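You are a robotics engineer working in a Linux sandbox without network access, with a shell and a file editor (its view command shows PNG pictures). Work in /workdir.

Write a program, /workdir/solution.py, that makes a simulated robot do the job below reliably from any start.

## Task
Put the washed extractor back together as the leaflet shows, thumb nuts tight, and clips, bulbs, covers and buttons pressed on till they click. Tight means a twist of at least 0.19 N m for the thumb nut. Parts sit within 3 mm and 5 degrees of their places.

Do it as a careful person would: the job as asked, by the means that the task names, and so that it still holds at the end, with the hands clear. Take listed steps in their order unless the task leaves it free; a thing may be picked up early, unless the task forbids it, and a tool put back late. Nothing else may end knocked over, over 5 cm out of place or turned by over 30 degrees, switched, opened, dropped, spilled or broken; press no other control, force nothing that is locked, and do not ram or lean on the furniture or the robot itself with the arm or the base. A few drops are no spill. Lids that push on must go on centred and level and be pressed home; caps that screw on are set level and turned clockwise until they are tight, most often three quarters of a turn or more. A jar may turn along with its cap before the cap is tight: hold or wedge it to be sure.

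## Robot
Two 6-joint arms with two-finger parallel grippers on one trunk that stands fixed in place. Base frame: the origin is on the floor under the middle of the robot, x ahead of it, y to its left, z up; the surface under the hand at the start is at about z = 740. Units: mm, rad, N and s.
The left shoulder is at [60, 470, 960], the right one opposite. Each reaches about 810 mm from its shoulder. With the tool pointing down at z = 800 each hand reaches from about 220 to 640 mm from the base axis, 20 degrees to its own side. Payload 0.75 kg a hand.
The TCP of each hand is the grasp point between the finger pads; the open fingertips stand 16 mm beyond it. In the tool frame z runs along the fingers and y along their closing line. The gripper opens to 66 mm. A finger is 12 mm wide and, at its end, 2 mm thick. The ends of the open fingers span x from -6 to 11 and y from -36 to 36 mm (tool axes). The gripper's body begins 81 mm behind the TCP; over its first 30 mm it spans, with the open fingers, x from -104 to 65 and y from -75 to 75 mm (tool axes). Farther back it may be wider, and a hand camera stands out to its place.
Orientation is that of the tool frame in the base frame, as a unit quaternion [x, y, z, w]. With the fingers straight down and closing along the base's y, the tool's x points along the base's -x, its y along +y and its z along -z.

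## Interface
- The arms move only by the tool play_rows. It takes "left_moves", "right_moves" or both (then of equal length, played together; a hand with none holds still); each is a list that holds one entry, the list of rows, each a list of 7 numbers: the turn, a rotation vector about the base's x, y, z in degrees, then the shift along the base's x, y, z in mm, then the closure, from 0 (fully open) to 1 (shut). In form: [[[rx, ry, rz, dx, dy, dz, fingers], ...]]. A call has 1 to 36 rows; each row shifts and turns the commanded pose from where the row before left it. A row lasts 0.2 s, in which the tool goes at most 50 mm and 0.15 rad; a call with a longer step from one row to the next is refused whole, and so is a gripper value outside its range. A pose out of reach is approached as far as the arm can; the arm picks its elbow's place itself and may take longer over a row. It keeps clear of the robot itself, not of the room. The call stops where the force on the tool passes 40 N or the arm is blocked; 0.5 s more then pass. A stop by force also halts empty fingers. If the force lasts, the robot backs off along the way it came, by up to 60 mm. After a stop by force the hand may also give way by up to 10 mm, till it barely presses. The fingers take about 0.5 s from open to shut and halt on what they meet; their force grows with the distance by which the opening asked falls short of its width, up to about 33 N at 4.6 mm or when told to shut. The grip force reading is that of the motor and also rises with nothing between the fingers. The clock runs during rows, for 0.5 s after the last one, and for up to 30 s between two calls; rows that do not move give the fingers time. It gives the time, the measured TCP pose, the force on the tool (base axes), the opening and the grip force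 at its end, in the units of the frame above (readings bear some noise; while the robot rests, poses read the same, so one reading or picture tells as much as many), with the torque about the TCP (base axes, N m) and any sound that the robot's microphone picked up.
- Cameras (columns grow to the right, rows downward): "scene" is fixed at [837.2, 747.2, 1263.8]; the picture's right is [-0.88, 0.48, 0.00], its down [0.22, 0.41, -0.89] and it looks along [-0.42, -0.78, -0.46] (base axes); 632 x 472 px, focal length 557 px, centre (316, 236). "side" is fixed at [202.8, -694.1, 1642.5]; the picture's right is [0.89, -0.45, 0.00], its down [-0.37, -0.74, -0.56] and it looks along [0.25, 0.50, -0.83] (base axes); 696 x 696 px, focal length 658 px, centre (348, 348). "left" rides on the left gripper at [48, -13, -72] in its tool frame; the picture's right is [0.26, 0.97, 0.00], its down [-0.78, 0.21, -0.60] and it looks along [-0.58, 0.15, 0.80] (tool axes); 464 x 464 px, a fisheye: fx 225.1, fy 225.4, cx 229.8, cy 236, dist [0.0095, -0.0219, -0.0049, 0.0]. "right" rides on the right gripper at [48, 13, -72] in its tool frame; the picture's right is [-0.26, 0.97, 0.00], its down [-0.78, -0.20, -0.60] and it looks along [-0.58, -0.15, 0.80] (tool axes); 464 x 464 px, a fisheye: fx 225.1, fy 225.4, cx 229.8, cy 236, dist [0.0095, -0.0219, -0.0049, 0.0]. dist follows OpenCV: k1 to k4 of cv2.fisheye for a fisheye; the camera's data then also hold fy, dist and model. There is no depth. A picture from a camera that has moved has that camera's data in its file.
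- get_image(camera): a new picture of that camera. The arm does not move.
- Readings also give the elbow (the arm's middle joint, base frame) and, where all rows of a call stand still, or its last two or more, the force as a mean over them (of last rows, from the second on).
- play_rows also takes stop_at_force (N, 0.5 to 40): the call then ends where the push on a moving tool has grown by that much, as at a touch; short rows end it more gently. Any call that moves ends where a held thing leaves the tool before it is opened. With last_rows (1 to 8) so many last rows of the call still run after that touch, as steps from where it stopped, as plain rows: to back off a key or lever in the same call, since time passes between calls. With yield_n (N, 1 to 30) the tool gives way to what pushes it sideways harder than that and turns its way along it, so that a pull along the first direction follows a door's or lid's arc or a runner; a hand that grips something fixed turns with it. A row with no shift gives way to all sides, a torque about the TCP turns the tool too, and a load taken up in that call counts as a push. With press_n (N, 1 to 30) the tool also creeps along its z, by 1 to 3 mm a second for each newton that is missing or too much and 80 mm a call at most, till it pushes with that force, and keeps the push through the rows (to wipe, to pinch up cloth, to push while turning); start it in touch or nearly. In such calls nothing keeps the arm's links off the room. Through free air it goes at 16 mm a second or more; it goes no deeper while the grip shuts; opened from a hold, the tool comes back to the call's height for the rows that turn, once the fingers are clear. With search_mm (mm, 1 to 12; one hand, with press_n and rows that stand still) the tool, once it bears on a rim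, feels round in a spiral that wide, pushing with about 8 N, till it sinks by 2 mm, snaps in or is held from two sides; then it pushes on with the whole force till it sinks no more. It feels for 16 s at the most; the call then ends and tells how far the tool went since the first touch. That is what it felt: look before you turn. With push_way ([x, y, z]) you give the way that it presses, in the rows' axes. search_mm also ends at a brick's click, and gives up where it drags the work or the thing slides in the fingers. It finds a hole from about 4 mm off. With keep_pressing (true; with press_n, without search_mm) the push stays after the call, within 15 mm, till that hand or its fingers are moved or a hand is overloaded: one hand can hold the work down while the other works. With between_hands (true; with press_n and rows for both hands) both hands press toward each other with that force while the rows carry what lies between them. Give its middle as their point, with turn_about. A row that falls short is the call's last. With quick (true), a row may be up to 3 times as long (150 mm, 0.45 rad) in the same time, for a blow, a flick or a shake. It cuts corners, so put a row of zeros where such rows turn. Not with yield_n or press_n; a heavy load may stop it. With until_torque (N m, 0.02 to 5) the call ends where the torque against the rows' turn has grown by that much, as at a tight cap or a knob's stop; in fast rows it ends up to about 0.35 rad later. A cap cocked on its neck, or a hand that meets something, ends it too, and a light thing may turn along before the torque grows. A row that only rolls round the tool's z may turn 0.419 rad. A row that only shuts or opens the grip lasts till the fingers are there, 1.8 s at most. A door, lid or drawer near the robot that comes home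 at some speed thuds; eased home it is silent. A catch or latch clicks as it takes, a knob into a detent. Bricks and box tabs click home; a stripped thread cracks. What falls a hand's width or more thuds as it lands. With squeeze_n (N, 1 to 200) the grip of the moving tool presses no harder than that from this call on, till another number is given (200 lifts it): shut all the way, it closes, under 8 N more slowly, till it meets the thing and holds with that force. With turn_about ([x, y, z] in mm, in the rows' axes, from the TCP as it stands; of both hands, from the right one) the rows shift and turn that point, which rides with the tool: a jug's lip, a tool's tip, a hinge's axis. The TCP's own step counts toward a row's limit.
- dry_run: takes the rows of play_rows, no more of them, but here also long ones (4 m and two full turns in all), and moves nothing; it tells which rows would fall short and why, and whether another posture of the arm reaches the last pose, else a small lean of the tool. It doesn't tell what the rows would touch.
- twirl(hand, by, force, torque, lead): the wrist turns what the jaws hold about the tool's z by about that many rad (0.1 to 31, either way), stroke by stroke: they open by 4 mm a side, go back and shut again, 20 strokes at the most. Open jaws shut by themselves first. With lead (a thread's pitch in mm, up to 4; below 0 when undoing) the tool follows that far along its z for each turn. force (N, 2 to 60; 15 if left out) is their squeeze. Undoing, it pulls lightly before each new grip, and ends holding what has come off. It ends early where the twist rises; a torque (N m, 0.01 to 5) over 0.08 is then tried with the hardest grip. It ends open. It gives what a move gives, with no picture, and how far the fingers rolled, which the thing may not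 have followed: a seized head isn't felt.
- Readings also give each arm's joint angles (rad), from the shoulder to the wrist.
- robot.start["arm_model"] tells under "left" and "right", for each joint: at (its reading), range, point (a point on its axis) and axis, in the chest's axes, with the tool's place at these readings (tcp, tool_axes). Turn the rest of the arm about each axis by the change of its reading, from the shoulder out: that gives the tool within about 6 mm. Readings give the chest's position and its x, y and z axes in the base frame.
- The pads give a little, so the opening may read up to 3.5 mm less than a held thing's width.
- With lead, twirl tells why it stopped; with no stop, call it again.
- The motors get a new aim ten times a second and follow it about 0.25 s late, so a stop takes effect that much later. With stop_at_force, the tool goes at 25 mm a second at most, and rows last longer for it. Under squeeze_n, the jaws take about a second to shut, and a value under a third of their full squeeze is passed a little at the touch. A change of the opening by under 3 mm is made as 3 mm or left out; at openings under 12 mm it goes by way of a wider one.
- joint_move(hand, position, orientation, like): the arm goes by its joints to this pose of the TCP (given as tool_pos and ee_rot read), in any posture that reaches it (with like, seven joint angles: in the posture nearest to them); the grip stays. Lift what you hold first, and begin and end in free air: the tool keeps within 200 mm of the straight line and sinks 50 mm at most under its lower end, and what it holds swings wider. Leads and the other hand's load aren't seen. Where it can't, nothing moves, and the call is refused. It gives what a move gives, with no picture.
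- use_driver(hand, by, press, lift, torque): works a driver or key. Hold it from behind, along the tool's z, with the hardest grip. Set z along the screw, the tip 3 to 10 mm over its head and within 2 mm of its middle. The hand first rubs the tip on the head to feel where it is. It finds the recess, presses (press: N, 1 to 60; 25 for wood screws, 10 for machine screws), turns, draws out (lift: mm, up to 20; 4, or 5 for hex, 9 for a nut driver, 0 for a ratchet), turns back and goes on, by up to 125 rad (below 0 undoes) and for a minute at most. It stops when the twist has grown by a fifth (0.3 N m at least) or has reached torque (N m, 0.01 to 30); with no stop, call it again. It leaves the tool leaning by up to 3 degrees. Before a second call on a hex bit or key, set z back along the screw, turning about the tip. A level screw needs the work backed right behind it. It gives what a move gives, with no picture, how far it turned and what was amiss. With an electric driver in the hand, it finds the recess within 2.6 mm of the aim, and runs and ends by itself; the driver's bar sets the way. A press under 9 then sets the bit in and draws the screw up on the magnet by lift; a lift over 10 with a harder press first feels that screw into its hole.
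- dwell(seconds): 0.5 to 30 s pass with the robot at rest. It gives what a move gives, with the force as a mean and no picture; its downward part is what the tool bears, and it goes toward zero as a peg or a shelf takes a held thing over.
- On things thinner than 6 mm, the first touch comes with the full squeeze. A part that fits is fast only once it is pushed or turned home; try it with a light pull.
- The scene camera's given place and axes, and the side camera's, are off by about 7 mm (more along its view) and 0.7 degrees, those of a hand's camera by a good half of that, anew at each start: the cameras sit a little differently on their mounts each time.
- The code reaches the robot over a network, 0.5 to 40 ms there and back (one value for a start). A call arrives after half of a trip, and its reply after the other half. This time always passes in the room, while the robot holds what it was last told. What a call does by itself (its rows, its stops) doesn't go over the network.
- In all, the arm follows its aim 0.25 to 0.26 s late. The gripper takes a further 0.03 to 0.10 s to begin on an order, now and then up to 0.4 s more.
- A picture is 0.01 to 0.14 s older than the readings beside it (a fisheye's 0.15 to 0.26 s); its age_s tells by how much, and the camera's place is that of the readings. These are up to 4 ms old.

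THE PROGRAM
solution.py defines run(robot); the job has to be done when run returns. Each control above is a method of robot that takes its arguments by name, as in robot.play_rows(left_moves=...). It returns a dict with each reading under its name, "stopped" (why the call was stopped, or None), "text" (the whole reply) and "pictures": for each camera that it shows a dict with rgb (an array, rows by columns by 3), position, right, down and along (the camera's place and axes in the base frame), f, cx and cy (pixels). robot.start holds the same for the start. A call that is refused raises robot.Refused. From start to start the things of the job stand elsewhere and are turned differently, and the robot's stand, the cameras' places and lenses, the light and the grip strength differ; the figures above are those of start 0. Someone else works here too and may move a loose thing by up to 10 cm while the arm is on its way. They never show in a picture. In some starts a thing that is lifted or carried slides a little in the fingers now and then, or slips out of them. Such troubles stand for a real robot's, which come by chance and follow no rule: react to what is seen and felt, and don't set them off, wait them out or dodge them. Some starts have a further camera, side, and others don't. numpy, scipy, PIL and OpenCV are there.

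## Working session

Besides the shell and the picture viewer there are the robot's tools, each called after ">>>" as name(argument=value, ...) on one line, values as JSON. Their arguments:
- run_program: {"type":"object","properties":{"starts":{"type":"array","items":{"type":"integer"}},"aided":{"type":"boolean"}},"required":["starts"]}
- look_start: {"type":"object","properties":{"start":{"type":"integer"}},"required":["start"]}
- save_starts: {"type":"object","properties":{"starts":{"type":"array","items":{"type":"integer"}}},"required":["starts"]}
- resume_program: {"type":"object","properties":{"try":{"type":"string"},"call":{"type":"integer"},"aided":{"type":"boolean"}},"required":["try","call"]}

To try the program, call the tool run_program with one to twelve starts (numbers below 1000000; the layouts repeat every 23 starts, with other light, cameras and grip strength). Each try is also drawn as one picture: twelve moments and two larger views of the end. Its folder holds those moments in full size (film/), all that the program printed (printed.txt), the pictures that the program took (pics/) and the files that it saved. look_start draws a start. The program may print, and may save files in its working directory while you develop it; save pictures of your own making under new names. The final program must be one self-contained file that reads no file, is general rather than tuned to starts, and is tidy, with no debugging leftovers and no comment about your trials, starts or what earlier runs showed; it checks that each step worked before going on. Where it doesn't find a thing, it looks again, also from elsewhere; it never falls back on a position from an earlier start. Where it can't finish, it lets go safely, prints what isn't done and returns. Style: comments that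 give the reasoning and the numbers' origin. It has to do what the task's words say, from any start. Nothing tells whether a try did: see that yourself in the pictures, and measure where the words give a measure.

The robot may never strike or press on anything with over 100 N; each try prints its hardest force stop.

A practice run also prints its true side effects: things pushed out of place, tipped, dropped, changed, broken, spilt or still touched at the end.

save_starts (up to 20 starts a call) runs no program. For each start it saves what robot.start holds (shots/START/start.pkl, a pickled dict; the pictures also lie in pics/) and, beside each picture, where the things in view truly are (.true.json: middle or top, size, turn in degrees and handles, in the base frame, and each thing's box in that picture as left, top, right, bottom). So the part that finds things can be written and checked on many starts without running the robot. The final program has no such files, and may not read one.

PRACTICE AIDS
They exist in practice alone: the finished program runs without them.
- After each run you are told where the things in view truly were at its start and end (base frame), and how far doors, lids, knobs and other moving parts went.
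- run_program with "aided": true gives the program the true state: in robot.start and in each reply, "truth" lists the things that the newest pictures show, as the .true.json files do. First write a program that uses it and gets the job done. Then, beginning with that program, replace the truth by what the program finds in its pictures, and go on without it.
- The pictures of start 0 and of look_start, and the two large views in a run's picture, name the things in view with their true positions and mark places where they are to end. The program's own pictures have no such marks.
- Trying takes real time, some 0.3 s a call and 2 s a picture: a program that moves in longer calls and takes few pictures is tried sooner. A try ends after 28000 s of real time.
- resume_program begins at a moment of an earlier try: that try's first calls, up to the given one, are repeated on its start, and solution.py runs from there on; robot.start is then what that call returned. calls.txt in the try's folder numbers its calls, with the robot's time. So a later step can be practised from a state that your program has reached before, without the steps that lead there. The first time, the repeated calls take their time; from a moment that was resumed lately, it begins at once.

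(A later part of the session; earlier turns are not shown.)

```bash
cd /workdir; cat src/90_job.py
```

```text
# ----------------------------------------------------------------------------------------------
# The job
# ----------------------------------------------------------------------------------------------

CRUISE = TABLE + BODY_HEIGHT + 62  # over the lamp covers, with room for the arm's sag
NO_LOAD = np.zeros((0, 3))


def route(arm, goal, points, obstacles):
    """Up, across over everything and down again; nearer to the shoulder if the leaflet is in the way."""
    def lifted(T, back=0):
        T = shifted(T, -back * toward(arm.kin.bearing(T[:3, 3])))
        return arm.within_reach(raised(T, max(0, CRUISE - apply(T, points)[:, 2].min())), 2)

    def upright(T):
        return lifted(pose(tool_axes(heading_of(T), 0), arm.kin.shoulder + arm.kin.wrist(T) - arm.kin.hand * UP))

    best, start = None, arm.pose
    for straighten, back in itertools.product((False, True), (0, 50, 110, 180)):
        ends = [lifted(start, back), lifted(goal, back)]
        stops = [lifted(start), ends[0], *map(upright, ends[:2 * straighten]), ends[1], lifted(goal)]
        across = [lifted(T) for A, B in zip(stops, stops[1:]) if norm(gap(A, B)) > 0.01 for T in arm.kin.swing(A, B)]
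        flaws = sum((arm.kin.solve(T)[4] < 10 * DEG) + (obstacles.room(apply(T, points), 12) < 0) for T in across)
        if best is None or flaws < best[0]:
            best = flaws, arm.kin.straight(start, stops[0], 35) + across + arm.kin.straight(stops[-1], goal, 35)
        if not flaws:
            break
    return best[1]


class Job:
    def __init__(self, robot):
        self.robot, self.scene = robot, None
        self.arms = [Arm(robot, name) for name in ("left", "right")]
        self.to_do = [list(seats) for seats in STEPS]
        self.lost_at = None
        self.pulled = np.zeros(3)  # how far the body has been slid from its place

    # ---- moving about

    def go(self, arm, goal, load=NO_LOAD, skip=None):
        points = np.vstack([hand_cloud(max(round(arm.width), 30))[0], load])
        for _ in range(3):
            if arm.follow(route(arm, arm.within_reach(goal, 0), points, self.scene.obstacles(skip))):
                return

    def stand_clear(self, arms):
        for arm in arms:
            if not arm.parked:
                self.go(arm, arm.parking)

    def travel(self, arm, goal, load=NO_LOAD, skip=None):
        """Only one arm is over the work at a time."""
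        self.stand_clear(other for other in self.arms if other is not arm)
        self.go(arm, goal, load, skip)

    # ---- looking

    def look_round(self):
        body = locate_body(self.arms, self.robot)
        if body is None:
            raise GiveUp("the extractor isn't to be seen")
        pictures, body = survey(self.arms, body)
        leaflet = find_leaflet(pictures, body)
        things = [(BODY, body), (LEAFLET, leaflet)]
        parts = pool([s for picture in pictures for s in look_at_all(picture, COUNTS, things)], COUNTS)
        self.scene = Scene(body, leaflet, Ground(pictures, things + [(p.kind.solids, p.pose) for p in parts], parts), parts)

    def see_body(self, picture, things):
        """The body's pose in a picture. It may have been pushed along, so the scene follows."""
        scene = self.scene
        fit = fit_body(picture, scene.body, [3] * 3 + [0.4 * DEG] * 3, (7, 4, 3, 2, 2), things)
        for guesses in (lambda: [scene.body], lambda: [pose(T[:3, :3], [*T[:2, 3], scene.body[2, 3]]) for T in body_guesses(picture)]):
            if fit.support < 0.55:
                wide = search_body(picture, guesses(), things)
                fit = wide if wide.support > max(0.55, fit.support + 0.15) and wide.count > 0.5 * fit.count else fit
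        off = gap(scene.body, fit.pose) * [1, 1, 0, 0, 0, 1]
        note(None, None, "body", sup=fit.support, n=fit.count, off=gap(scene.body, fit.pose))
        if fit.support > 0.55:  # a few mm may be this arm's own error
            scene.body = scene.body @ small(off * (1 if norm(off) > 6 else 0.5))
        return fit.pose

    def lose(self, part, place, how):
        self.scene.loose.remove(part)
        self.lost_at = place
        raise Setback(f"the {part.kind.name} {how}")

    def search(self, kind):
        """Look for missing parts of a kind from spot to spot, first where one was lost."""
        scene = self.scene
        centre = scene.body[:3, 3] if self.lost_at is None else self.lost_at
        spots = sorted(level_grid((330, -560), (640, 561), TABLE + 150, 140).reshape(-1, 3), key=lambda p: norm((p - centre)[:2]))
        for spot in [np.array([*centre[:2], TABLE + 150])] + spots:
            if kind not in scene.missing():
                return
            arm = min(self.arms, key=lambda arm: norm(spot - arm.kin.shoulder))
            arm.preset(FULL_OPENING)
            tilt = np.interp(norm((spot - arm.kin.shoulder)[:2]), (500, 700), (0, 25)) * DEG
            self.travel(arm, arm.within_reach(pose(tool_axes(arm.kin.bearing(spot), tilt), spot)))
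            picture = arm.look()
            found = pool(look_at_all(picture, scene.missing(), scene.things()), scene.missing(), scene.loose)
            note(arm, picture, "search", found and (found[0].kind, found[0].pose), found=[(s.kind.name, s.pose[:3, 3].round().tolist(), round(float(s.merit), 2)) for s in found])
            scene.loose += found

    # ---- working

    def advance(self, seats):
        """One move toward filling these seats."""
        scene, kind = self.scene, seats[0].kind
        for missing in scene.missing() if self.lost_at is None else [kind]:
            self.search(missing)
        chosen = choose(scene, self.arms, seats)
        if cost_of(chosen and chosen[1]) > 200:  # far-fetched
            chosen = make_room(scene, self.arms, seats, cost_of(chosen and chosen[1])) or chosen
        if not chosen or chosen[1].pick.cost > 110:  # at the very end of the arm's reach, or hemmed in
            if any(self.pull_toward(part) for part in scene.loose if part.kind is kind and (not chosen or part is chosen[0])):
                return
        if not chosen:
            raise GiveUp(f"no {kind.name} is in sight and in reach")
        self.carry_out(*chosen)
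        if chosen[1].seat:
            seats.remove(chosen[1].seat)

    def carry_out(self, part, move):
        note(move.arm, None, "MOVE", (part.kind, None), at=part.pose[:3, 3], tilts=np.array([tilt_of(move.pick.tool), tilt_of(move.place.tool)]), cost=move.cost, to="seat" if move.seat else move.goal[:3, 3])
        carry = Carry(self, part, move)
        carry.pick()
        if not move.seat:
            return carry.set_down(move.place.tool, move.goal, move.place.opening)
        if not carry.insert():
            carry.set_down(carry.taken_at, part.pose, move.pick.opening)
            raise Setback(f"the {part.kind.name} doesn't go in")
        self.make_fast(carry)
        self.scene.loose.remove(part)
        self.scene.fitted.append(Sighting(part.kind, move.seat.at(move.seat.depth), 1.0))

    def make_fast(self, carry):
        """Press home or tighten a part that is in its seat, let go of it and look at it."""
        part, seat = carry.part, carry.seat
        for attempt in range(4):
            if part.kind in CLICKING:
                carry.press_home()
            carry.let_go(carry.move.place.opening)
            carry.inspect(seat.rest)
            part.pose = self.scene.body @ seat.at(seat.rest)
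            if part.kind not in CLICKING or carry.clicked:
                break
            move = grip_in_place(self.scene, self.arms, part.kind, [self.scene.body], seat)
            if not move or attempt == 3:
                raise GiveUp(f"the {part.kind.name} doesn't click")
            note(move.arm, None, "AGAIN", tilt=tilt_of(move.pick.tool))
            carry = Carry(self, part, move)
            carry.arm.sounds = ""
            carry.take_in_place(seat.rest)
            if attempt:
                carry.arm.failed.append(move.pick.tool)
                carry.insert()
        if part.kind is NUT:
            sweep = best_sweep(self.scene, self.arms, part, seat)
            if not sweep:
                raise GiveUp("there is no room to turn the thumb nut")
            note(sweep.arm, None, "SWEEP", tilt=sweep.tilt, by=sweep.high - sweep.low, cost=sweep.cost)
            Screwing(self, part, sweep, seat).tighten()

    def slide_body(self, shift):
        """Put aside what stands in the body's way and slide it along; tells whether that could be done."""
        scene = self.scene
        poses, guard = lane(scene.body, shift), next((part for part in scene.fitted if part.kind is GUARD), None)
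        if not guard or not grip_in_place(scene, self.arms, GUARD, poses, GUARD_SEAT):
            return False
        for part in in_lane(scene.loose, poses):
            aside = put_aside(scene, self.arms, part, [(BODY, T) for T in poses])
            if not aside:
                return False
            self.carry_out(part, aside)
        before = scene.body
        note(None, None, "SLIDE", shift=shift)
        Pulling(self, guard, grip_in_place(scene, self.arms, GUARD, poses, GUARD_SEAT)).slide(shift)
        self.pulled = self.pulled + (scene.body - before)[:3, 3]
        note(None, None, "slid", by=gap(before, scene.body), pulled=self.pulled)
        return True

    def pull_toward(self, part):
        """Bring a part that lies behind the body within reach."""
        shift = way_to_pull(self.scene, self.arms, part)
        return shift is not None and self.slide_body(shift)

    def push_back(self):
        for _ in range(4):
            try:
                if norm(self.pulled) < 20 or not self.slide_body(-self.pulled):
                    break
            except Setback as reason:
                print("trying again:", reason)
        if norm(self.pulled) > 45:
            raise GiveUp("the extractor isn't back in its place")

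    def fill(self, seats):
        for _ in range(8 + 4 * len(seats)):
            try:
                self.advance(seats)
            except Setback as reason:
                print("trying again:", reason)
                note(None, None, "SETBACK", why=reason)
            if not seats:
                return
        raise GiveUp(f"too many setbacks with the {seats[0].kind.name}")


def run(robot):
    job = Job(robot)
    try:
        job.look_round()
        for seats in job.to_do:
            job.fill(seats)
        job.push_back()
        print("the extractor is together")
    except GiveUp as reason:
        print(f"stopped: {reason}; not done:", ", ".join(seat.kind.name for seats in job.to_do for seat in seats))
    if job.scene:
        job.stand_clear(job.arms)
```

```bash
cd /workdir; cat src/65_scene.py src/70_plan.py
```

```text
# ----------------------------------------------------------------------------------------------
# What stands where
# ----------------------------------------------------------------------------------------------

LEAFLET = [Box(40, 200, 0, 308, x=40)]  # leaning back by 26 degrees, with its prop behind it
TRAY = Box(173, 118, 0, 14, corner=10)
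TRAY_HOLLOW = Box(170, 115, 0, 99, corner=7)
STAND = [Cylinder(12, 0, 9)]
HOLES = [Cylinder(54.4, -36, 99, *FAN), Box(31.8, 18.9, -18, 99, *POCKET)] + [Box(36, 57, -33, 99, *well) for well in WELLS]
FITTINGS = ([Cylinder(3, 0, 14, *p) for p in STUDS] + [Cylinder(3, 0, 11, *p) for p in (*PEGS, *DISCS.values())]
            + [Cylinder(r, 0, h, *p) for p in SOCKETS for r, h in ((10.5, 9), (17.5, 4))])


def find_leaflet(pictures, body):
    """Its foot is a light line against its own shadow, some way behind the body."""
    x, y, yaw = (a.reshape(-1, 1, 1) for a in np.meshgrid(np.arange(150, 330, 4), np.arange(-80, 81, 40), np.arange(-24, 25, 2) * DEG))
    back = np.concatenate([np.cos(yaw), np.sin(yaw), 0 * yaw], 2)
    foot = np.concatenate([body[0, 3] + x, body[1, 3] + y, TABLE + 0 * x], 2)
    P = (foot + np.linspace(-195, 195, 14)[:, None] * np.cross(UP, back)).reshape(-1, 3)
    step, total, count = 4 * np.repeat(back[:, 0], 14, 0), np.zeros(len(P)), np.zeros(len(P))
    for picture in pictures:
        if norm(picture.pose[:2, 3] - body[:2, 3]) < 250:
            pale, shown = np.log(picture.pale() + 15), picture.sees(P, [(BODY, body)])
            behind, before = (picture.sample(pale, picture.pixels(P + s * step)) for s in (1, -1))
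            total, count = total + shown * np.clip(behind - before, -0.2, 0.2), count + shown
    best = (total / (count + 1)).reshape(-1, 14).sum(1).argmax()
    return pose(rot_z(yaw[best, 0, 0]) @ rot_y(26 * DEG), foot[best, 0])


def fit_tray(pictures, guess, things):
    """The mean of its poses in the pictures taken over it, each weighed by what it tells."""
    information, pull = np.eye(6), np.zeros(6)
    for picture in pictures:
        if norm(picture.pose[:2, 3] - guess[:2, 3]) < 250:
            E = outline([TRAY], [], apply(inverse(guess), picture.pose[:3, 3]))
            edges = [(E[picture.unhidden(apply(guess, E[:, :3]), things)], TEAL)]
            fit = Fit(picture, guess, lambda T: edges, (12, 8, 5, 3, 2), guess, [10, 10, 1.5, 0.3 * DEG, 0.3 * DEG, 3 * DEG])
            if fit.support > 0.6:
                information, pull = information + fit.information, pull + fit.information @ gap(guess, fit.pose)
    return guess @ small(np.linalg.solve(information, pull) * [1, 1, 0, 0, 0, 1])


class Ground:
    """The table seen from above, each spot from the picture that shows it best: the trays, the
    small stands on them, and where it is flat."""
    STEP = 4.0

    def __init__(self, pictures, things, parts):
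        self.grid = level_grid((180, -760), (860, 760), TABLE + TRAY_FLOOR, self.STEP)
        P = self.grid.reshape(-1, 3)
        blur, colour = np.full(len(P), np.inf), np.zeros((len(P), 3), np.float32)
        for picture in pictures:
            d = picture.pose[:3, 3] - P
            own = (d * d).sum(1) / d[:, 2]
            better = np.flatnonzero(own < blur)
            better = better[picture.sees(P[better], things)]
            blur[better], colour[better] = own[better], picture.sample(picture.raw, picture.pixels(P[better])) / picture.cast
        red, green, blue = cv2.split(cv2.blur(colour.reshape(self.grid.shape), (2, 2)) + 1)
        teal = (green > 1.11 * red) & (np.abs(blue / green - 1.03) < 0.1) & (green > 60)
        grey = (np.abs(red / green - 1) < 0.06) & (np.abs(blue / green - 1) < 0.09) & (green > 60) & (green < 185)
        self.trays = []
        for border in cv2.findContours(cv2.morphologyEx(teal.astype(np.uint8), cv2.MORPH_OPEN, np.ones((2, 2))), cv2.RETR_EXTERNAL, cv2.CHAIN_APPROX_SIMPLE)[0]:
            middle, size, turn = cv2.minAreaRect(border)
            if np.all(np.abs(np.sort(size)[::-1] * self.STEP / 2 - TRAY.half) < 30):
                guess = pose(rot_z((turn + 90 * (size[0] < size[1])) * DEG), [*(P[0, :2] + np.array(middle) * self.STEP), TABLE])
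                self.trays.append(fit_tray(pictures, guess, things))
        floor = np.where(grey.ravel(), TABLE, np.nan)
        for T in self.trays:
            off = TRAY.beside(apply(inverse(T), P))
            floor[off < 8] = np.nan
            floor[off < -8] = TABLE + TRAY_FLOOR
        self.floor = floor.reshape(teal.shape)
        self.stands = self.find_stands(teal, green, parts)

    def find_stands(self, teal, lightness, parts):
        """Dark spots on the trays that are no parts."""
        on_tray = self.floor > TABLE
        spots = on_tray & (lightness > 5) & (lightness < 0.62 * np.median(lightness[teal])) if on_tray.any() else on_tray
        _, _, sizes, middles = cv2.connectedComponentsWithStats(spots.astype(np.uint8))
        found = self.grid[0, 0] + self.STEP * np.c_[middles, np.zeros(len(middles))][1:][sizes[1:, cv2.CC_STAT_AREA] >= 7]
        return [spot for spot in found if all(distance(p.kind.solids, apply(inverse(p.pose), [spot]))[0] > 8 for p in parts)]

    def floor_at(self, P):
        column, row = np.round((P[:, :2] - self.grid[0, 0, :2]) / self.STEP).astype(int).T
        return self.floor[row.clip(0, self.floor.shape[0] - 1), column.clip(0, self.floor.shape[1] - 1)]


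def look_at_all(picture, kinds, things):
    """Sightings in the middle of a picture, their merits lowered where they are far or seen aslant."""
    eye, ray = picture.pose[:3, 3], picture.pose[:3, :3] @ picture.ray((232, 140))
    sightings = detect(picture, kinds, eye + ray * (TABLE - eye[2]) / min(ray[2], -0.6), 260, things)
    for sighting in sightings:
        d = eye - sighting.middle
        sighting.merit *= min(1, 300 / norm(d)) * min(1, 1.2 * d[2] / norm(d))
    return sightings


def overlap(a, b):
    """Whether two sightings claim the same room."""
    big, little = sorted((a, b), key=lambda s: -s.kind.radius)
    inner = apply(inverse(big.pose), little.middle[None])
    return distance(big.kind.solids[:1], inner * [1, 1, 0] + big.kind.solids[0].high * UP)[0] < 0.6 * little.kind.radius


def pool(sightings, wanted, known=()):
    """The likeliest parts, so many of each kind. A sighting gains by others that agree with it."""
    def worth(sighting):
        same = sorted((s.merit for s in sightings if s.kind is sighting.kind and norm(s.middle - sighting.middle) < 7), reverse=True)
        return sighting.merit + 0.15 * sum(same[:3]) + 0.15 * (sighting.kind.radius > 40)

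    found = []
    for sighting in sorted((s for s in sightings if s.merit > 0.4), key=worth, reverse=True):
        if sum(s.kind is sighting.kind for s in found) < wanted.get(sighting.kind, 0) and not any(overlap(sighting, s) for s in (*found, *known)):
            found.append(sighting)
    return found


# ----------------------------------------------------------------------------------------------
# Grips, and the room that they need
# ----------------------------------------------------------------------------------------------

TILTS = (0, 8, 15, 21, 27, 32, 36, 40, 44, 48, 52, -10, -20, -28, -35)
STEEP = (40, 45, 50, 55, 60, -40, -45)  # a lying bulb is stood up by leaning the hand the other way
BULB_GRIP = 18.5  # the pads' middle over its foot
ALL_ROUND = range(0, 360, 15)
# How a standing part is gripped: the lowest fingertip's height over its foot, and the width
# between the pads for each heading of the hand in the part's frame.
TAB = {90: 8, 270: 8, 0: 39, 180: 39}
GRIPS = {kind: (tip, width if isinstance(width, dict) else dict.fromkeys(ALL_ROUND, width)) for kind, tip, width in (
    (IMPELLER, 7, 22), (GUARD, 8, 22), (CHARCOAL, 12, TAB), (GREASE, 10, {90: 8, 270: 8, 0: 44, 180: 44}), (CUP, 22, {0: 33, 180: 33}),
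    (NUT, 4, 24.6), (CLIP, 8, 15.6), (BULB, 14, 16), (COVER, 15, 43), *((b, 7, 20) for b in BUTTONS.values()))}
HOLLOWS = {IMPELLER: [Cylinder(41, 3, 99)]}
ROBOT_BASE = [Box(180, 700, 0, 880)]  # the hand is kept out of this by the arm's own control


def edge_points(corners, pairs, step):
    return np.vstack([np.linspace(corners[a], corners[b], int(norm(corners[a] - corners[b]) / step) + 2) for a, b in pairs])


def box_points(low, high, step):
    axes = [np.linspace(a, b, int((b - a) / step) + 2) for a, b in zip(low, high)]
    return np.stack(np.meshgrid(*axes), -1).reshape(-1, 3)


FINGER_POINTS = np.vstack([edge_points(BLADE, ((0, 1), (2, 3), (0, 4), (1, 6), (2, 5), (3, 7), (5, 8)), 6), KNUCKLE])
# The gripper's body fills its given bounds only as a cross: the rail, a housing, the camera.
HAND_POINTS = np.vstack([box_points((-24, -75, -111), (24, 75, -77), 14), box_points((-104, -24, -130), (-45, 24, -91), 14),
                         *(np.linspace((x, -25, z), (x, 25, z), 7) for x, z in ((45, -75), (56, -68), (66, -77), (58, -90)))])


@functools.cache
def hand_cloud(opening):
    """Points on the gripper, and the room that each should have: more the farther it is from the tips."""
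    points = np.vstack([*both_fingers(FINGER_POINTS, opening), HAND_POINTS])
    return points, 1.5 + 0.04 * np.linalg.norm(points - [4, 0, 16], axis=1).clip(0, 100) * (points[:, 2] < 8)


def tilt_of(T):
    """In degrees; above 0 the camera is on the hand's lower side."""
    return np.degrees(np.arctan2(-T[..., 2, 0], -T[..., 2, 2]))


@functools.cache
def grasp(kind, heading, tilt):
    """The tool's pose in the frame of a standing part."""
    R = tool_axes(heading * DEG, tilt * DEG)
    drop = -((BLADE[:2] - PAD) @ R[2]).min()
    return pose(R, (GRIPS[kind][0] + drop if kind is not BULB else BULB_GRIP) * UP - R @ PAD)


@dataclasses.dataclass
class Grip:
    """A tool pose on a part. Two grips have the same key if the part sits alike in the fingers.
    Askew, the pads turn the part as they close; lift is how far over its place it is let go."""
    key: object
    tool: np.ndarray
    width: float
    cost: float = 0.0
    askew: float = 0.0
    lift: float = 0.0
    opening: float = None


@functools.cache
def standing_grips(kind, lifts):
    """Every way to have a standing part in the hand, in its frame."""
    out = []
    for (heading, width), lift in itertools.product(GRIPS[kind][1].items(), lifts):
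        ends = kind in (CHARCOAL, GREASE) and heading % 180 == 0  # a tab's ends give a poor hold on its turn
        for tilt in TILTS if kind is not BULB else {*TILTS, *STEEP}:
            out.append(Grip((tilt, heading % 180) if kind.period else tilt, raised(grasp(kind, heading, tilt), lift), width, 12 * ends + lift, lift=lift))
    return out


@functools.cache
def lying_grips(kind, picking):
    """Every way to have a lying part in the hand, in a level frame at its foot with x toward its
    top. Only a square hold by its sides serves to stand it up; any other can bring it nearer."""
    def grip(key, heading, tilt, along, width, askew):
        R = tool_axes((heading + askew) * DEG, tilt * DEG)
        return Grip(key, pose(R, (along, 0, 0) - R @ PAD), width, 1.5 * abs(askew) + 15 * (width > 2 * kind.radius), askew * DEG)

    out = []
    for askew in (0, 15, -15, 30, -30, 45, -45) if picking else (0,):
        for heading, tilt in itertools.product((0, 180), TILTS):
            out.append(grip((tilt, heading), heading, tilt, BULB_GRIP, 2 * kind.radius, askew))
            out += [grip((tilt, heading + 90), heading + 90, tilt, kind.height / 2, kind.height, askew)] if abs(askew) < 20 else []
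        out += [grip(key, 180 * (key < 0), key - 90 * np.sign(key), BULB_GRIP, 2 * kind.radius, askew) for key in STEEP if abs(askew) < 20]
    return out


class Obstacles:
    """Things for the hand to keep clear of: each its solids, the hollows in them and its pose."""

    def __init__(self, things):
        self.things = [(solids, hollows, inverse(T)) for solids, hollows, T in things]
        corners = [apply(T, bounds(tuple(solids))) for solids, _, T in things]
        self.low, self.high = np.array([c.min(0) for c in corners]), np.array([c.max(0) for c in corners])

    def room(self, P, wanted, cap=0.0):
        """How much more room than wanted the tightest of the points has, up to a cap; any value
        below zero if it has less."""
        wanted, columns = np.broadcast_to(wanted, len(P)), np.ascontiguousarray(P.T)
        least = min(cap, 3 * (columns[2] - TABLE - wanted).min() + 2)
        low, high = self.low - wanted.max() - cap, self.high + wanted.max() + cap
        for i in np.flatnonzero(((low < columns.max(1)) & (high > columns.min(1))).all(1)):
            near = ((columns > low[i, :, None]) & (columns < high[i, :, None])).all(0)
            if least >= 0 and near.any():
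                solids, hollows, back = self.things[i]
                inside = apply(back, P[near])
                d = distance(solids, inside)
                least = min(least, ((np.maximum(d, -distance(hollows, inside)) if hollows else d) - wanted[near]).min())
        return least


@functools.cache
def bounds(solids):
    """The corners of a box round some solids."""
    P = np.vstack([s.rim(z)[:, :3] for s in solids for z in (s.low, s.high)])
    return np.array(list(itertools.product(*zip(P.min(0), P.max(0)))))


def strain(arm, tools):
    """What each of a stack of tool poses costs by the arm's posture, also 25 mm higher, and by what
    went wrong near it; infinite if it can't be taken."""
    spare = np.minimum(arm.kin.spare(tools), arm.kin.spare(pose(p=25 * UP) @ tools))
    q, tilt = arm.kin.solve(tools).T / DEG, tilt_of(tools)
    grazing = np.maximum(0, tilt - 27)  # the camera then sees the work nearly edge on
    cost = (abs(tilt) + grazing + 0.6 * np.maximum(0, 40 - spare) + 6 * np.maximum(0, 10 - spare) + 0.04 * abs(q[5]) + 0.05 * abs(q[3])
            + 0.5 * np.maximum(0, 28 - q[4]))
    for failed in arm.failed:
        cost += 60 * (np.linalg.norm((tools - failed) * [64, 64, 64, 1], axis=(1, 2)) < 35)  # 35 mm or 22 degrees
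    return np.where(spare < 0, np.inf, cost)


def tightness(obstacles, grip):
    """What a grip costs by what stands round it and over it, and the opening to come and go with."""
    width = grip.width / np.cos(grip.askew) + 14 * abs(np.tan(grip.askew))
    for play, share, cost in ((14, 1.0, 0), (8, 0.4, 60)):  # with a poorer margin where it has to be
        opening = min(FULL_OPENING, round(width + play))
        points, wanted = hand_cloud(opening)
        least = obstacles.room(apply(grip.tool, points), share * wanted, 8)
        if least >= 0:
            least = obstacles.room(apply(raised(grip.tool, 30), points), share * wanted, least)
        if least >= 0:
            return cost + 3 * (8 - least), opening
    return np.inf, None


class Options:
    """An arm's grips on a part at one pose, by key. The costly check for room is made on demand."""

    def __init__(self, arm, kind, T, obstacles, picking=False, lifts=(0,), weight=1.0):
        self.obstacles, self.by_key, self.checked = obstacles, {}, {}
        if is_lying(T):
            grips, T = lying_grips(kind, picking), pose(rot_z(np.arctan2(T[1, 2], T[0, 2])), T[:3, 3])
        else:
            grips = standing_grips(kind, lifts)
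        tools = T @ np.array([grip.tool for grip in grips])
        for grip, tool, cost in zip(grips, tools, strain(arm, tools)):
            if cost < np.inf:
                self.by_key.setdefault(grip.key, []).append(dataclasses.replace(grip, tool=tool, cost=weight * (grip.cost + cost)))
        self.rank()

    def rank(self):
        for some in self.by_key.values():
            some.sort(key=lambda grip: grip.cost)
        self.bound = {key: some[0].cost for key, some in self.by_key.items()}

    def best(self, key):
        if key not in self.checked:
            best = None
            for grip in self.by_key[key]:
                if best and grip.cost >= best.cost:
                    break
                more, grip.opening = tightness(self.obstacles, grip)
                grip.cost += more
                best = cheapest([best, grip]) if grip.opening else best
            self.checked[key] = best
        return self.checked[key]

    def easiest(self):
        best = None
        for key in sorted(self.bound, key=self.bound.get):
            if not best or self.bound[key] < best.cost:
                best = cheapest([best, self.best(key)])
        return best


def cheapest(things):
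    return min(filter(None, things), key=lambda thing: thing.cost, default=None)


def cost_of(thing):
    return thing.cost if thing else np.inf


def easiest(options):
    """The cost of the easiest of all arms' grips."""
    return cost_of(cheapest(own.easiest() for own in options.values()))
```

```bash
cd /workdir; cat src/72_planner.py src/75_steps.py src/60_survey.py
```

```text
# ----------------------------------------------------------------------------------------------
# Planning: which arm takes a part, with which grip, and where it is set down on the way
# ----------------------------------------------------------------------------------------------

class Scene:
    """All that is known to stand on the table. Fitted parts have their poses in the body's frame."""

    def __init__(self, body, leaflet, ground, loose):
        self.body, self.leaflet, self.ground = body, leaflet, ground
        self.loose, self.fitted = loose, []

    def parts(self, skip=None):
        return ([(p.kind, p.pose) for p in self.loose if p is not skip]
                + [(p.kind, self.body @ p.pose) for p in self.fitted if p is not skip])

    def missing(self):
        counts = {kind: count - sum(k is kind for k, _ in self.parts()) for kind, count in COUNTS.items()}
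        return {kind: count for kind, count in counts.items() if count > 0}

    def covers(self, skip=None):
        """What can hide the body from a camera."""
        return [(kind.solids, T) for kind, T in self.parts(skip)]

    def things(self, skip=None):
        """What can hide a part from a camera."""
        return [(BODY, self.body), (LEAFLET, self.leaflet)] + self.covers(skip)

    def floor(self, P):
        """The height of the flat surface under each point; NaN where none is known."""
        own = apply(inverse(self.body), P * [1, 1, 0]) * [1, 1, 0]
        off = BODY[0].beside(own)
        return np.where(off > 2, self.ground.floor_at(P), np.where((off < -2) & (distance(OPENINGS, own) > 1), self.body[2, 3], np.nan))

    def flat_spots(self):
        """Places on the table, the trays and the body, there also right over the wells."""
        P = np.vstack([apply(self.body, np.c_[WELLS, (0, 0)]), level_grid((250, -600), (740, 600), 0, 10).reshape(-1, 3)])
        P[:, 2] = np.where(BODY[0].beside(apply(inverse(self.body), P)) < 0, self.body[2, 3], self.ground.floor_at(P))
        return P[np.isfinite(P[:, 2])]

    def bears(self, kind, spot, yaw):
        """Whether the part would stand firm there; a large one may bridge an opening of the body."""
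        if kind.radius < 40:
            reach = 0.6 * kind.radius + 8 + 14 * (kind is BULB)  # a bulb may topple
            return bool(np.all(self.floor(spot + spread_out(reach, reach / 3, *np.eye(3)[:2])) == spot[2]))
        rim = 0.94 * kind.rims[kind.rims[:, 2] == 0, :3] @ rot_z(yaw).T
        rim = rim[self.floor(spot + rim) == spot[2]]
        return len(rim) > 0 and (rim @ circle(0, 0, 0, 1)[:, :3].T).max(0).min() > 15

    def obstacles(self, skip=None, more=()):
        return Obstacles([(BODY, HOLES, self.body), (FITTINGS, [], self.body), (LEAFLET, [], self.leaflet), (ROBOT_BASE, [], pose())]
                         + [([TRAY], [TRAY_HOLLOW], T) for T in self.ground.trays] + [(STAND, [], pose(p=spot)) for spot in self.ground.stands]
                         + [(kind.solids, HOLLOWS.get(kind, []), T) for kind, T in (*self.parts(skip), *more)])


class Move:
    """One arm picks a part up and brings it to a goal: its seat, or a resting place on the way."""

    def __init__(self, arm, pick, place, goal, seat=None):
        self.arm, self.pick, self.place, self.goal, self.seat = arm, pick, place, goal, seat
        self.cost = pick.cost + place.cost


def match(arm, picks, places, goal):
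    """The cheapest move with the same hold at both ends, or None."""
    best, bounds = None, {key: picks.bound[key] + places.bound[key] for key in picks.bound if key in places.bound}
    for key in sorted(bounds, key=bounds.get):
        if bounds[key] < cost_of(best) and picks.best(key) and places.best(key):
            best = cheapest([best, Move(arm, picks.best(key), places.best(key), goal)])
    return best


@functools.cache
def footprint(kind):
    """Points all over a standing part's foot, close enough that no stud fits between them."""
    P = spread_out(kind.radius, 5, *np.eye(3)[:2])
    return np.vstack([P[np.min([solid.beside(P) for solid in kind.solids], 0) < 0], kind.rims[::2, :3]])


class Planner:
    """The moves that bring one part to one seat. Fitting it is finer work than picking it up, so
    the hand's posture counts double there. A lying part is stood up first."""
    DETOUR = 60  # what it costs to set a part down on the way

    def __init__(self, scene, arms, part, seat):
        self.scene, self.arms, self.part, self.kind, self.goal = scene, arms, part, part.kind, scene.body @ seat.at(seat.depth)
        self.picks = {arm: Options(arm, self.kind, part.pose, scene.obstacles(), picking=True) for arm in arms}
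        self.places = self.options_at(self.goal, lifts=seat.lifts, weight=2)
        self.direct = None if is_lying(part.pose) else self.match(self.picks, self.places, self.goal)
        if self.direct:
            self.direct.seat = seat
        self.estimate = min(cost_of(self.direct), easiest(self.picks) + easiest(self.places) + self.DETOUR + 40)
        if is_lying(part.pose):  # it had better stay with the arm that is to fit it
            self.estimate = min(self.estimate, *(cost_of(self.picks[arm].easiest()) + cost_of(self.places[arm].easiest()) for arm in arms))

    def options_at(self, T, **how):
        obstacles = self.scene.obstacles(self.part, [(self.kind, T)])
        return {arm: Options(arm, self.kind, T, obstacles, **how) for arm in self.arms}

    def match(self, picks, places, goal):
        return cheapest(match(arm, picks[arm], places[arm], goal) for arm in self.arms)

    def move(self):
        """The first move, or None."""
        return self.direct if cost_of(self.direct) <= self.estimate else cheapest([self.direct, self.relayed()])

    def resting_places(self, upright, avoid):
        """Poses in which the part can wait, the likeliest to serve first."""
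        kind, scene, out = self.kind, self.scene, []
        givers, takers = ([arm for arm in self.arms if cost_of(options[arm].easiest()) < easiest(options) + 60] for options in (self.picks, self.places))
        if not takers or not givers:
            return
        spots, obstacles = scene.flat_spots(), scene.obstacles(self.part)
        if avoid or is_lying(self.part.pose):
            spots = spots[(spots[:, 2] < TABLE + 10) & (distance(BODY, apply(inverse(scene.body), spots)) > 30)]
        for solids, T in avoid:
            spots = spots[distance(solids, apply(inverse(T), spots)) > kind.radius + 30]
        far = sum(np.min([np.maximum(np.hypot(*(spots - arm.kin.shoulder)[:, :2].T), 540) for arm in arms], 0) ** 3
                  for arms in ((givers, takers) if upright else (givers,)))
        far = far + 2e4 * np.hypot(*(spots - self.goal[:3, 3])[:, :2].T) + 1e6 * np.maximum(320 - spots[:, 0], 0)  # the table ends near the robot
        turns = range(0, 180, 15) if kind.period else (0,) if upright else range(0, 360, 45)
        for spot in spots[np.argsort(far)[:2500]]:
            if any(norm(spot - taken) < (22 if upright and kind is not BULB else 45) for taken in out):
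                continue
            for yaw in np.array(turns) * DEG + yaw_of(scene.body):
                T = pose(rot_z(yaw), spot) if upright else lying(kind, spot, yaw, spot[2])
                P = apply(T, footprint(kind))
                P[:, 2] = np.maximum(P[:, 2], spot[2] + 6)
                if scene.bears(kind, spot, yaw) and obstacles.room(P, 5.5) >= 0:
                    out.append(spot)
                    yield T

    def onward(self, T, there, anywhere):
        """What the rest of the way costs from a resting place, given the grips there."""
        if is_lying(T):
            upright = pose(p=apply(T, (self.kind.radius, 0, self.kind.height / 2)))
            return cost_of(self.match(there, self.options_at(upright), upright)) + 2 * self.DETOUR
        anywhere = anywhere or easiest(there) < easiest(self.picks) - 40
        further = easiest(there) + easiest(self.places) + 3 * self.DETOUR if anywhere else np.inf
        return min(cost_of(self.match(there, self.places, self.goal)), further)

    def relayed(self, avoid=()):
        """The move to the best resting place, which keeps clear of some things to avoid; or None.
        One more move has to bring the part home, unless it is stood up, put out of the way or
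        brought within easier reach."""
        best, lies = None, is_lying(self.part.pose)
        can_stand = not lies or any(picks.best(key) for picks in self.picks.values() for key in STEEP if key in picks.bound)
        for upright in [True] * can_stand + [False] * lies:
            served = 0
            for T in itertools.islice(self.resting_places(upright, avoid), 200):
                there = self.options_at(T)
                onward = self.onward(T, there, lies or avoid)
                first = onward < np.inf and self.match(self.picks, there, T)
                if first:
                    first.cost += onward + self.DETOUR
                    best, served = cheapest([best, first]), served + 1
                    if served > 15:
                        break
        return best


def choose(scene, arms, seats):
    """The part and the move to go on with, sharing out like parts at the least cost; or None."""
    parts = [part for part in scene.loose if part.kind is seats[0].kind]
    plans = {(part, seat): Planner(scene, arms, part, seat) for part in parts for seat in seats}
    shares = [list(zip(some, order)) for some in itertools.permutations(parts, min(len(parts), len(seats)))
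              for order in itertools.permutations(seats)]
    for share in sorted(shares, key=lambda share: sum(min(plans[pair].estimate, 999) for pair in share)):
        for pair in sorted(share, key=lambda pair: plans[pair].estimate):
            if plans[pair].move:
                return pair[0], plans[pair].move
    return None


def put_aside(scene, arms, part, avoid):
    """The move that takes a part away from some things, or None."""
    seat = min((seat for seats in STEPS for seat in seats if seat.kind is part.kind), key=lambda seat: norm(apply(scene.body, (*seat.place, 0)) - part.middle))
    return Planner(scene, arms, part, seat).relayed(avoid)


def make_room(scene, arms, seats, limit):
    """A small part and the move that puts it aside, if without such parts in the way these seats
    could be filled for less than the limit; or None."""
    trial = copy.copy(scene)
    trial.loose = [p for p in scene.loose if p.kind is seats[0].kind or p.kind.radius > 25]
    chosen = choose(trial, arms, seats)
    if chosen:
        part, move = chosen
        needed = np.vstack([apply(move.goal, footprint(part.kind))] + [apply(g.tool, hand_cloud(g.opening)[0]) for g in (move.pick, move.place)])
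        blockers = [p for p in scene.loose if p not in trial.loose and distance(p.kind.solids, apply(inverse(p.pose), needed)).min() < 10]
        for blocker in blockers if move.cost + Planner.DETOUR * len(blockers) < limit else ():
            aside = put_aside(scene, arms, blocker, [([Cylinder(70, -99, 99)], T) for T in (part.pose, move.goal, move.pick.tool @ pose(p=-100 * UP))])
            if aside:
                return blocker, aside
    return None


def grip_in_place(scene, arms, kind, poses, seat):
    """The easiest grip on a part in its seat that serves at all these poses of the body, as a move
    that goes nowhere; or None."""
    moves = []
    for arm in arms:
        T = scene.body @ seat.at(seat.depth)
        options = Options(arm, kind, T, scene.obstacles(None, [(kind, T)]))
        for grip in (grip for some in options.by_key.values() for grip in some):
            grip.cost = max(grip.cost, *strain(arm, np.array([P @ inverse(scene.body) @ grip.tool for P in poses])))
        options.rank()
        grip = options.easiest()
        moves += [Move(arm, grip, grip, T, seat)] if cost_of(grip) < np.inf else []
    return cheapest(moves)


def lane(body, shift):
    """The body's poses as it is slid along."""
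    return [shifted(body, share * shift) for share in np.linspace(0, 1, int(norm(shift) / 15) + 2)[1:]]


def in_lane(parts, poses):
    return [p for p in parts if min(distance(BODY, apply(inverse(T) @ p.pose, p.kind.rims[:, :3])).min() for T in poses) < 12]


def way_to_pull(scene, arms, part):
    """How far and which way to pull the body toward the robot so that the hand gets at a part
    behind it; None if that gains little."""
    def pick_cost(scene):
        return easiest({arm: Options(arm, part.kind, part.pose, scene.obstacles(), picking=True) for arm in arms})

    def leeway(T):
        return min((TRAY.beside(apply(inverse(tray) @ T, TOP_EDGES[:, :3])).min() for tray in scene.ground.trays), default=99)

    best, found = pick_cost(scene) - 40, None
    for length, heading in itertools.product(range(30, 111, 10), np.arange(150, 211, 6) * DEG):
        shift = (length + 12) * toward(heading)  # 12 mm more than needed
        poses, trial = lane(scene.body, shift), copy.copy(scene)
        blockers = in_lane(scene.loose, poses)
        trial.body, trial.loose = shifted(scene.body, length * toward(heading)), [p for p in scene.loose if p not in blockers]
        cost = 0.3 * length + 10 * len(blockers) + 2 * max(0, 20 - min(map(leeway, poses)))
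        off_table = apply(poses[-1], BODY[0].rim(0)[:, :3])[:, 0].min() < 225 or poses[-1][0, 3] < 370
        if cost < best and part not in blockers and not off_table and min(map(leeway, poses)) > min(3, leeway(scene.body) - 2):
            cost += pick_cost(trial)
            if cost < best:
                best, found = cost, shift
    return found


class Sweep:
    """The headings (degrees) between which an arm can turn a nut with one tilt of the hand."""
    OPENING = 36

    def __init__(self, arm, tilt, headings, cost):
        self.arm, self.tilt, self.high, self.low = arm, tilt, headings[-1], headings[0]
        self.cost = cost + 3000 / (self.high - self.low)  # short strokes are many strokes


def sweeps(arm, tilt, ends, obstacles):
    """Every stretch of headings over which the hand can hold a nut at both ends of its way."""
    bearing, (points, wanted), run = arm.kin.bearing(ends[0][:3, 3]) / DEG, hand_cloud(Sweep.OPENING), []
    for heading in bearing + np.arange(-120, 121, 7.5):
        tools = np.array([pose(rot_z(heading * DEG), T[:3, 3]) @ grasp(NUT, 0, tilt) for T in ends])
        costs = strain(arm, tools)
        if max(costs) == np.inf or obstacles.room(apply(tools[-1], points), 0.7 * wanted) < 0:
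            run = []
            continue
        run.append((heading, max(costs)))
        for first in range(len(run) - 4):
            yield Sweep(arm, tilt, [h for h, _ in run[first:]], max(cost for _, cost in run[first:]))


def best_sweep(scene, arms, nut, seat):
    ends, obstacles = [scene.body @ seat.at(z) for z in (seat.rest, seat.depth)], scene.obstacles(nut)
    return cheapest(sweep for arm in arms for tilt in TILTS if tilt >= 0 for sweep in sweeps(arm, tilt, ends, obstacles))

# ----------------------------------------------------------------------------------------------
# The leaflet's steps
# ----------------------------------------------------------------------------------------------

class Seat:
    """Where a part belongs in the body's frame, and the heights of its foot: it meets what guides
    it at `mouth`, its own weight takes it down to `rest`, and it ends at `depth`. A part that is
    well guided may be let go higher by one of the `lifts`."""

    def __init__(self, kind, place, mouth, rest, depth=None, lifts=(0,)):
        self.kind, self.place, self.mouth, self.rest, self.lifts = kind, np.array(place), mouth, rest, lifts
        self.depth = rest if depth is None else depth

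    def at(self, z):
        return pose(p=(*self.place, z))


GUARD_SEAT = Seat(GUARD, FAN, 14, 0)
STEPS = [[Seat(IMPELLER, FAN, 0, -36, lifts=(0, 8, 16))],
         [Seat(NUT, FAN, -6, -12.5, -18.5)],
         [GUARD_SEAT],
         [Seat(NUT, stud, 14, 9, 3) for stud in STUDS],
         [Seat(CHARCOAL, well, 0, -32.5, lifts=(0, 10, 20)) for well in WELLS],
         [Seat(GREASE, well, 0, -7) for well in WELLS],
         [Seat(CLIP, peg, 11, 1, 0) for peg in PEGS],
         [Seat(BULB, socket, 9, 1, 0) for socket in SOCKETS],
         [Seat(COVER, socket, 6, 1, 0) for socket in SOCKETS],
         [Seat(CUP, POCKET, 0, -18)],
         *([Seat(BUTTONS[colour], disc, 11, 1, 0)] for colour, disc in DISCS.items())]
CLICKING = (CLIP, BULB, COVER, *BUTTONS.values())


# ----------------------------------------------------------------------------------------------
# The first look round
# ----------------------------------------------------------------------------------------------

def locate_body(arms, robot):
    """A first pose of the body, good to a few centimetres."""
    pictures = [arm.develop(Picture(robot.start["pictures"][arm.name]), 20) for arm in arms]
    fits = [search_body(p, body_guesses(p)) for p in pictures]
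    for arm in arms:
        arm.park()
    elsewhere = [(arm, y) for y in (60, 260) for arm in arms]
    while not any(fit.support > 0.6 and fit.count > 150 for fit in fits):
        if not elsewhere:
            return None
        arm, y = elsewhere.pop(0)
        arm.swing(pose(tool_axes(0, 15 * DEG), (400, arm.side * y, 1000)))
        picture = arm.develop(arm.look(), 20)
        fits = [search_body(picture, body_guesses(picture))]
        arm.park()
    best = max(fits, key=lambda fit: fit.support ** 3 * fit.count).pose
    return pose(rot_z(yaw_of(best)), [*best[:2, 3], TABLE + BODY_HEIGHT])


def survey_poses(arm, body):
    """In along the near part of the arm's side, round the body with the wrist turned every way
    (which tells the joints' offsets apart), and to and fro over the middle and the far part."""
    side, z = arm.side, TABLE + 180
    near = [pose(tool_axes(side * heading * DEG, 0), (390, side * y, z)) for y, heading in ((570, 0), (380, -15), (190, 15), (20, -20))]
    aim, over = body[:3, 3] + [-10, side * 50, 0], []
    for turn, tilt, height in ((85, 12, 120), (40, 35, 110), (0, -8, 150), (-40, 35, 110), (-85, 12, 120)):
        heading = arm.kin.bearing(aim) + side * turn * DEG
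        over.append(pose(tool_axes(heading, tilt * DEG), aim + height * (UP - 0.7 * np.tan(tilt * DEG) * toward(heading))))
    spots = [(body[0, 3] + 100, side * body[1, 3] + 70, 26), (520, 230, 12), (510, 410, 10), (510, 590, 10), (650, 540, 28), (640, 330, 28)]
    far = [pose(tool_axes(arm.kin.bearing((x, side * y)), tilt * DEG), (x, side * y, z)) for x, y, tilt in spots]
    return [arm.within_reach(T) for T in near + over + far]


def body_views(pictures, body, rough):
    """The body's pose in the camera for each picture that shows much of it from near by."""
    views = []
    for arm, picture in pictures:
        if arm.develop(picture).sees(apply(body, TOP_EDGES[:, :3])).sum() < 200 or norm(gap(picture.pose, body)[:3]) > 400:
            continue
        guesses = [body]
        if rough:
            guesses += [T for T in body_guesses(picture) if norm(gap(T, body) * [1, 1, 1, 300, 300, 300]) < 150]
        fit = search_body(picture, guesses)
        if fit.support > 0.75 and fit.count > 150:
            views.append((arm, picture, inverse(picture.pose) @ fit.pose))
    return views


def survey(arms, body):
    """Pictures of the whole table; they also calibrate the arms. Gives them and the body's pose."""
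    pictures, fingers = [], {}
    for arm in arms:
        own = []
        for T in survey_poses(arm, body):
            arm.swing(T)
            own.append(arm.look())
        arm.park()
        fingers[arm] = arm.fit_fingers(own)
        arm.mount = inverse(fingers[arm].pose) @ arm.given_mount
        pictures += [(arm, picture) for picture in own]
    for rough in (True, False):
        views = body_views(pictures, body, rough)
        body = calibrate(arms, views, fingers, body)
    for arm in arms:
        arm.cast = colour_cast([picture for owner, picture, _ in views if owner is arm], body)
    return [arm.develop(picture) for arm, picture in pictures], body
```

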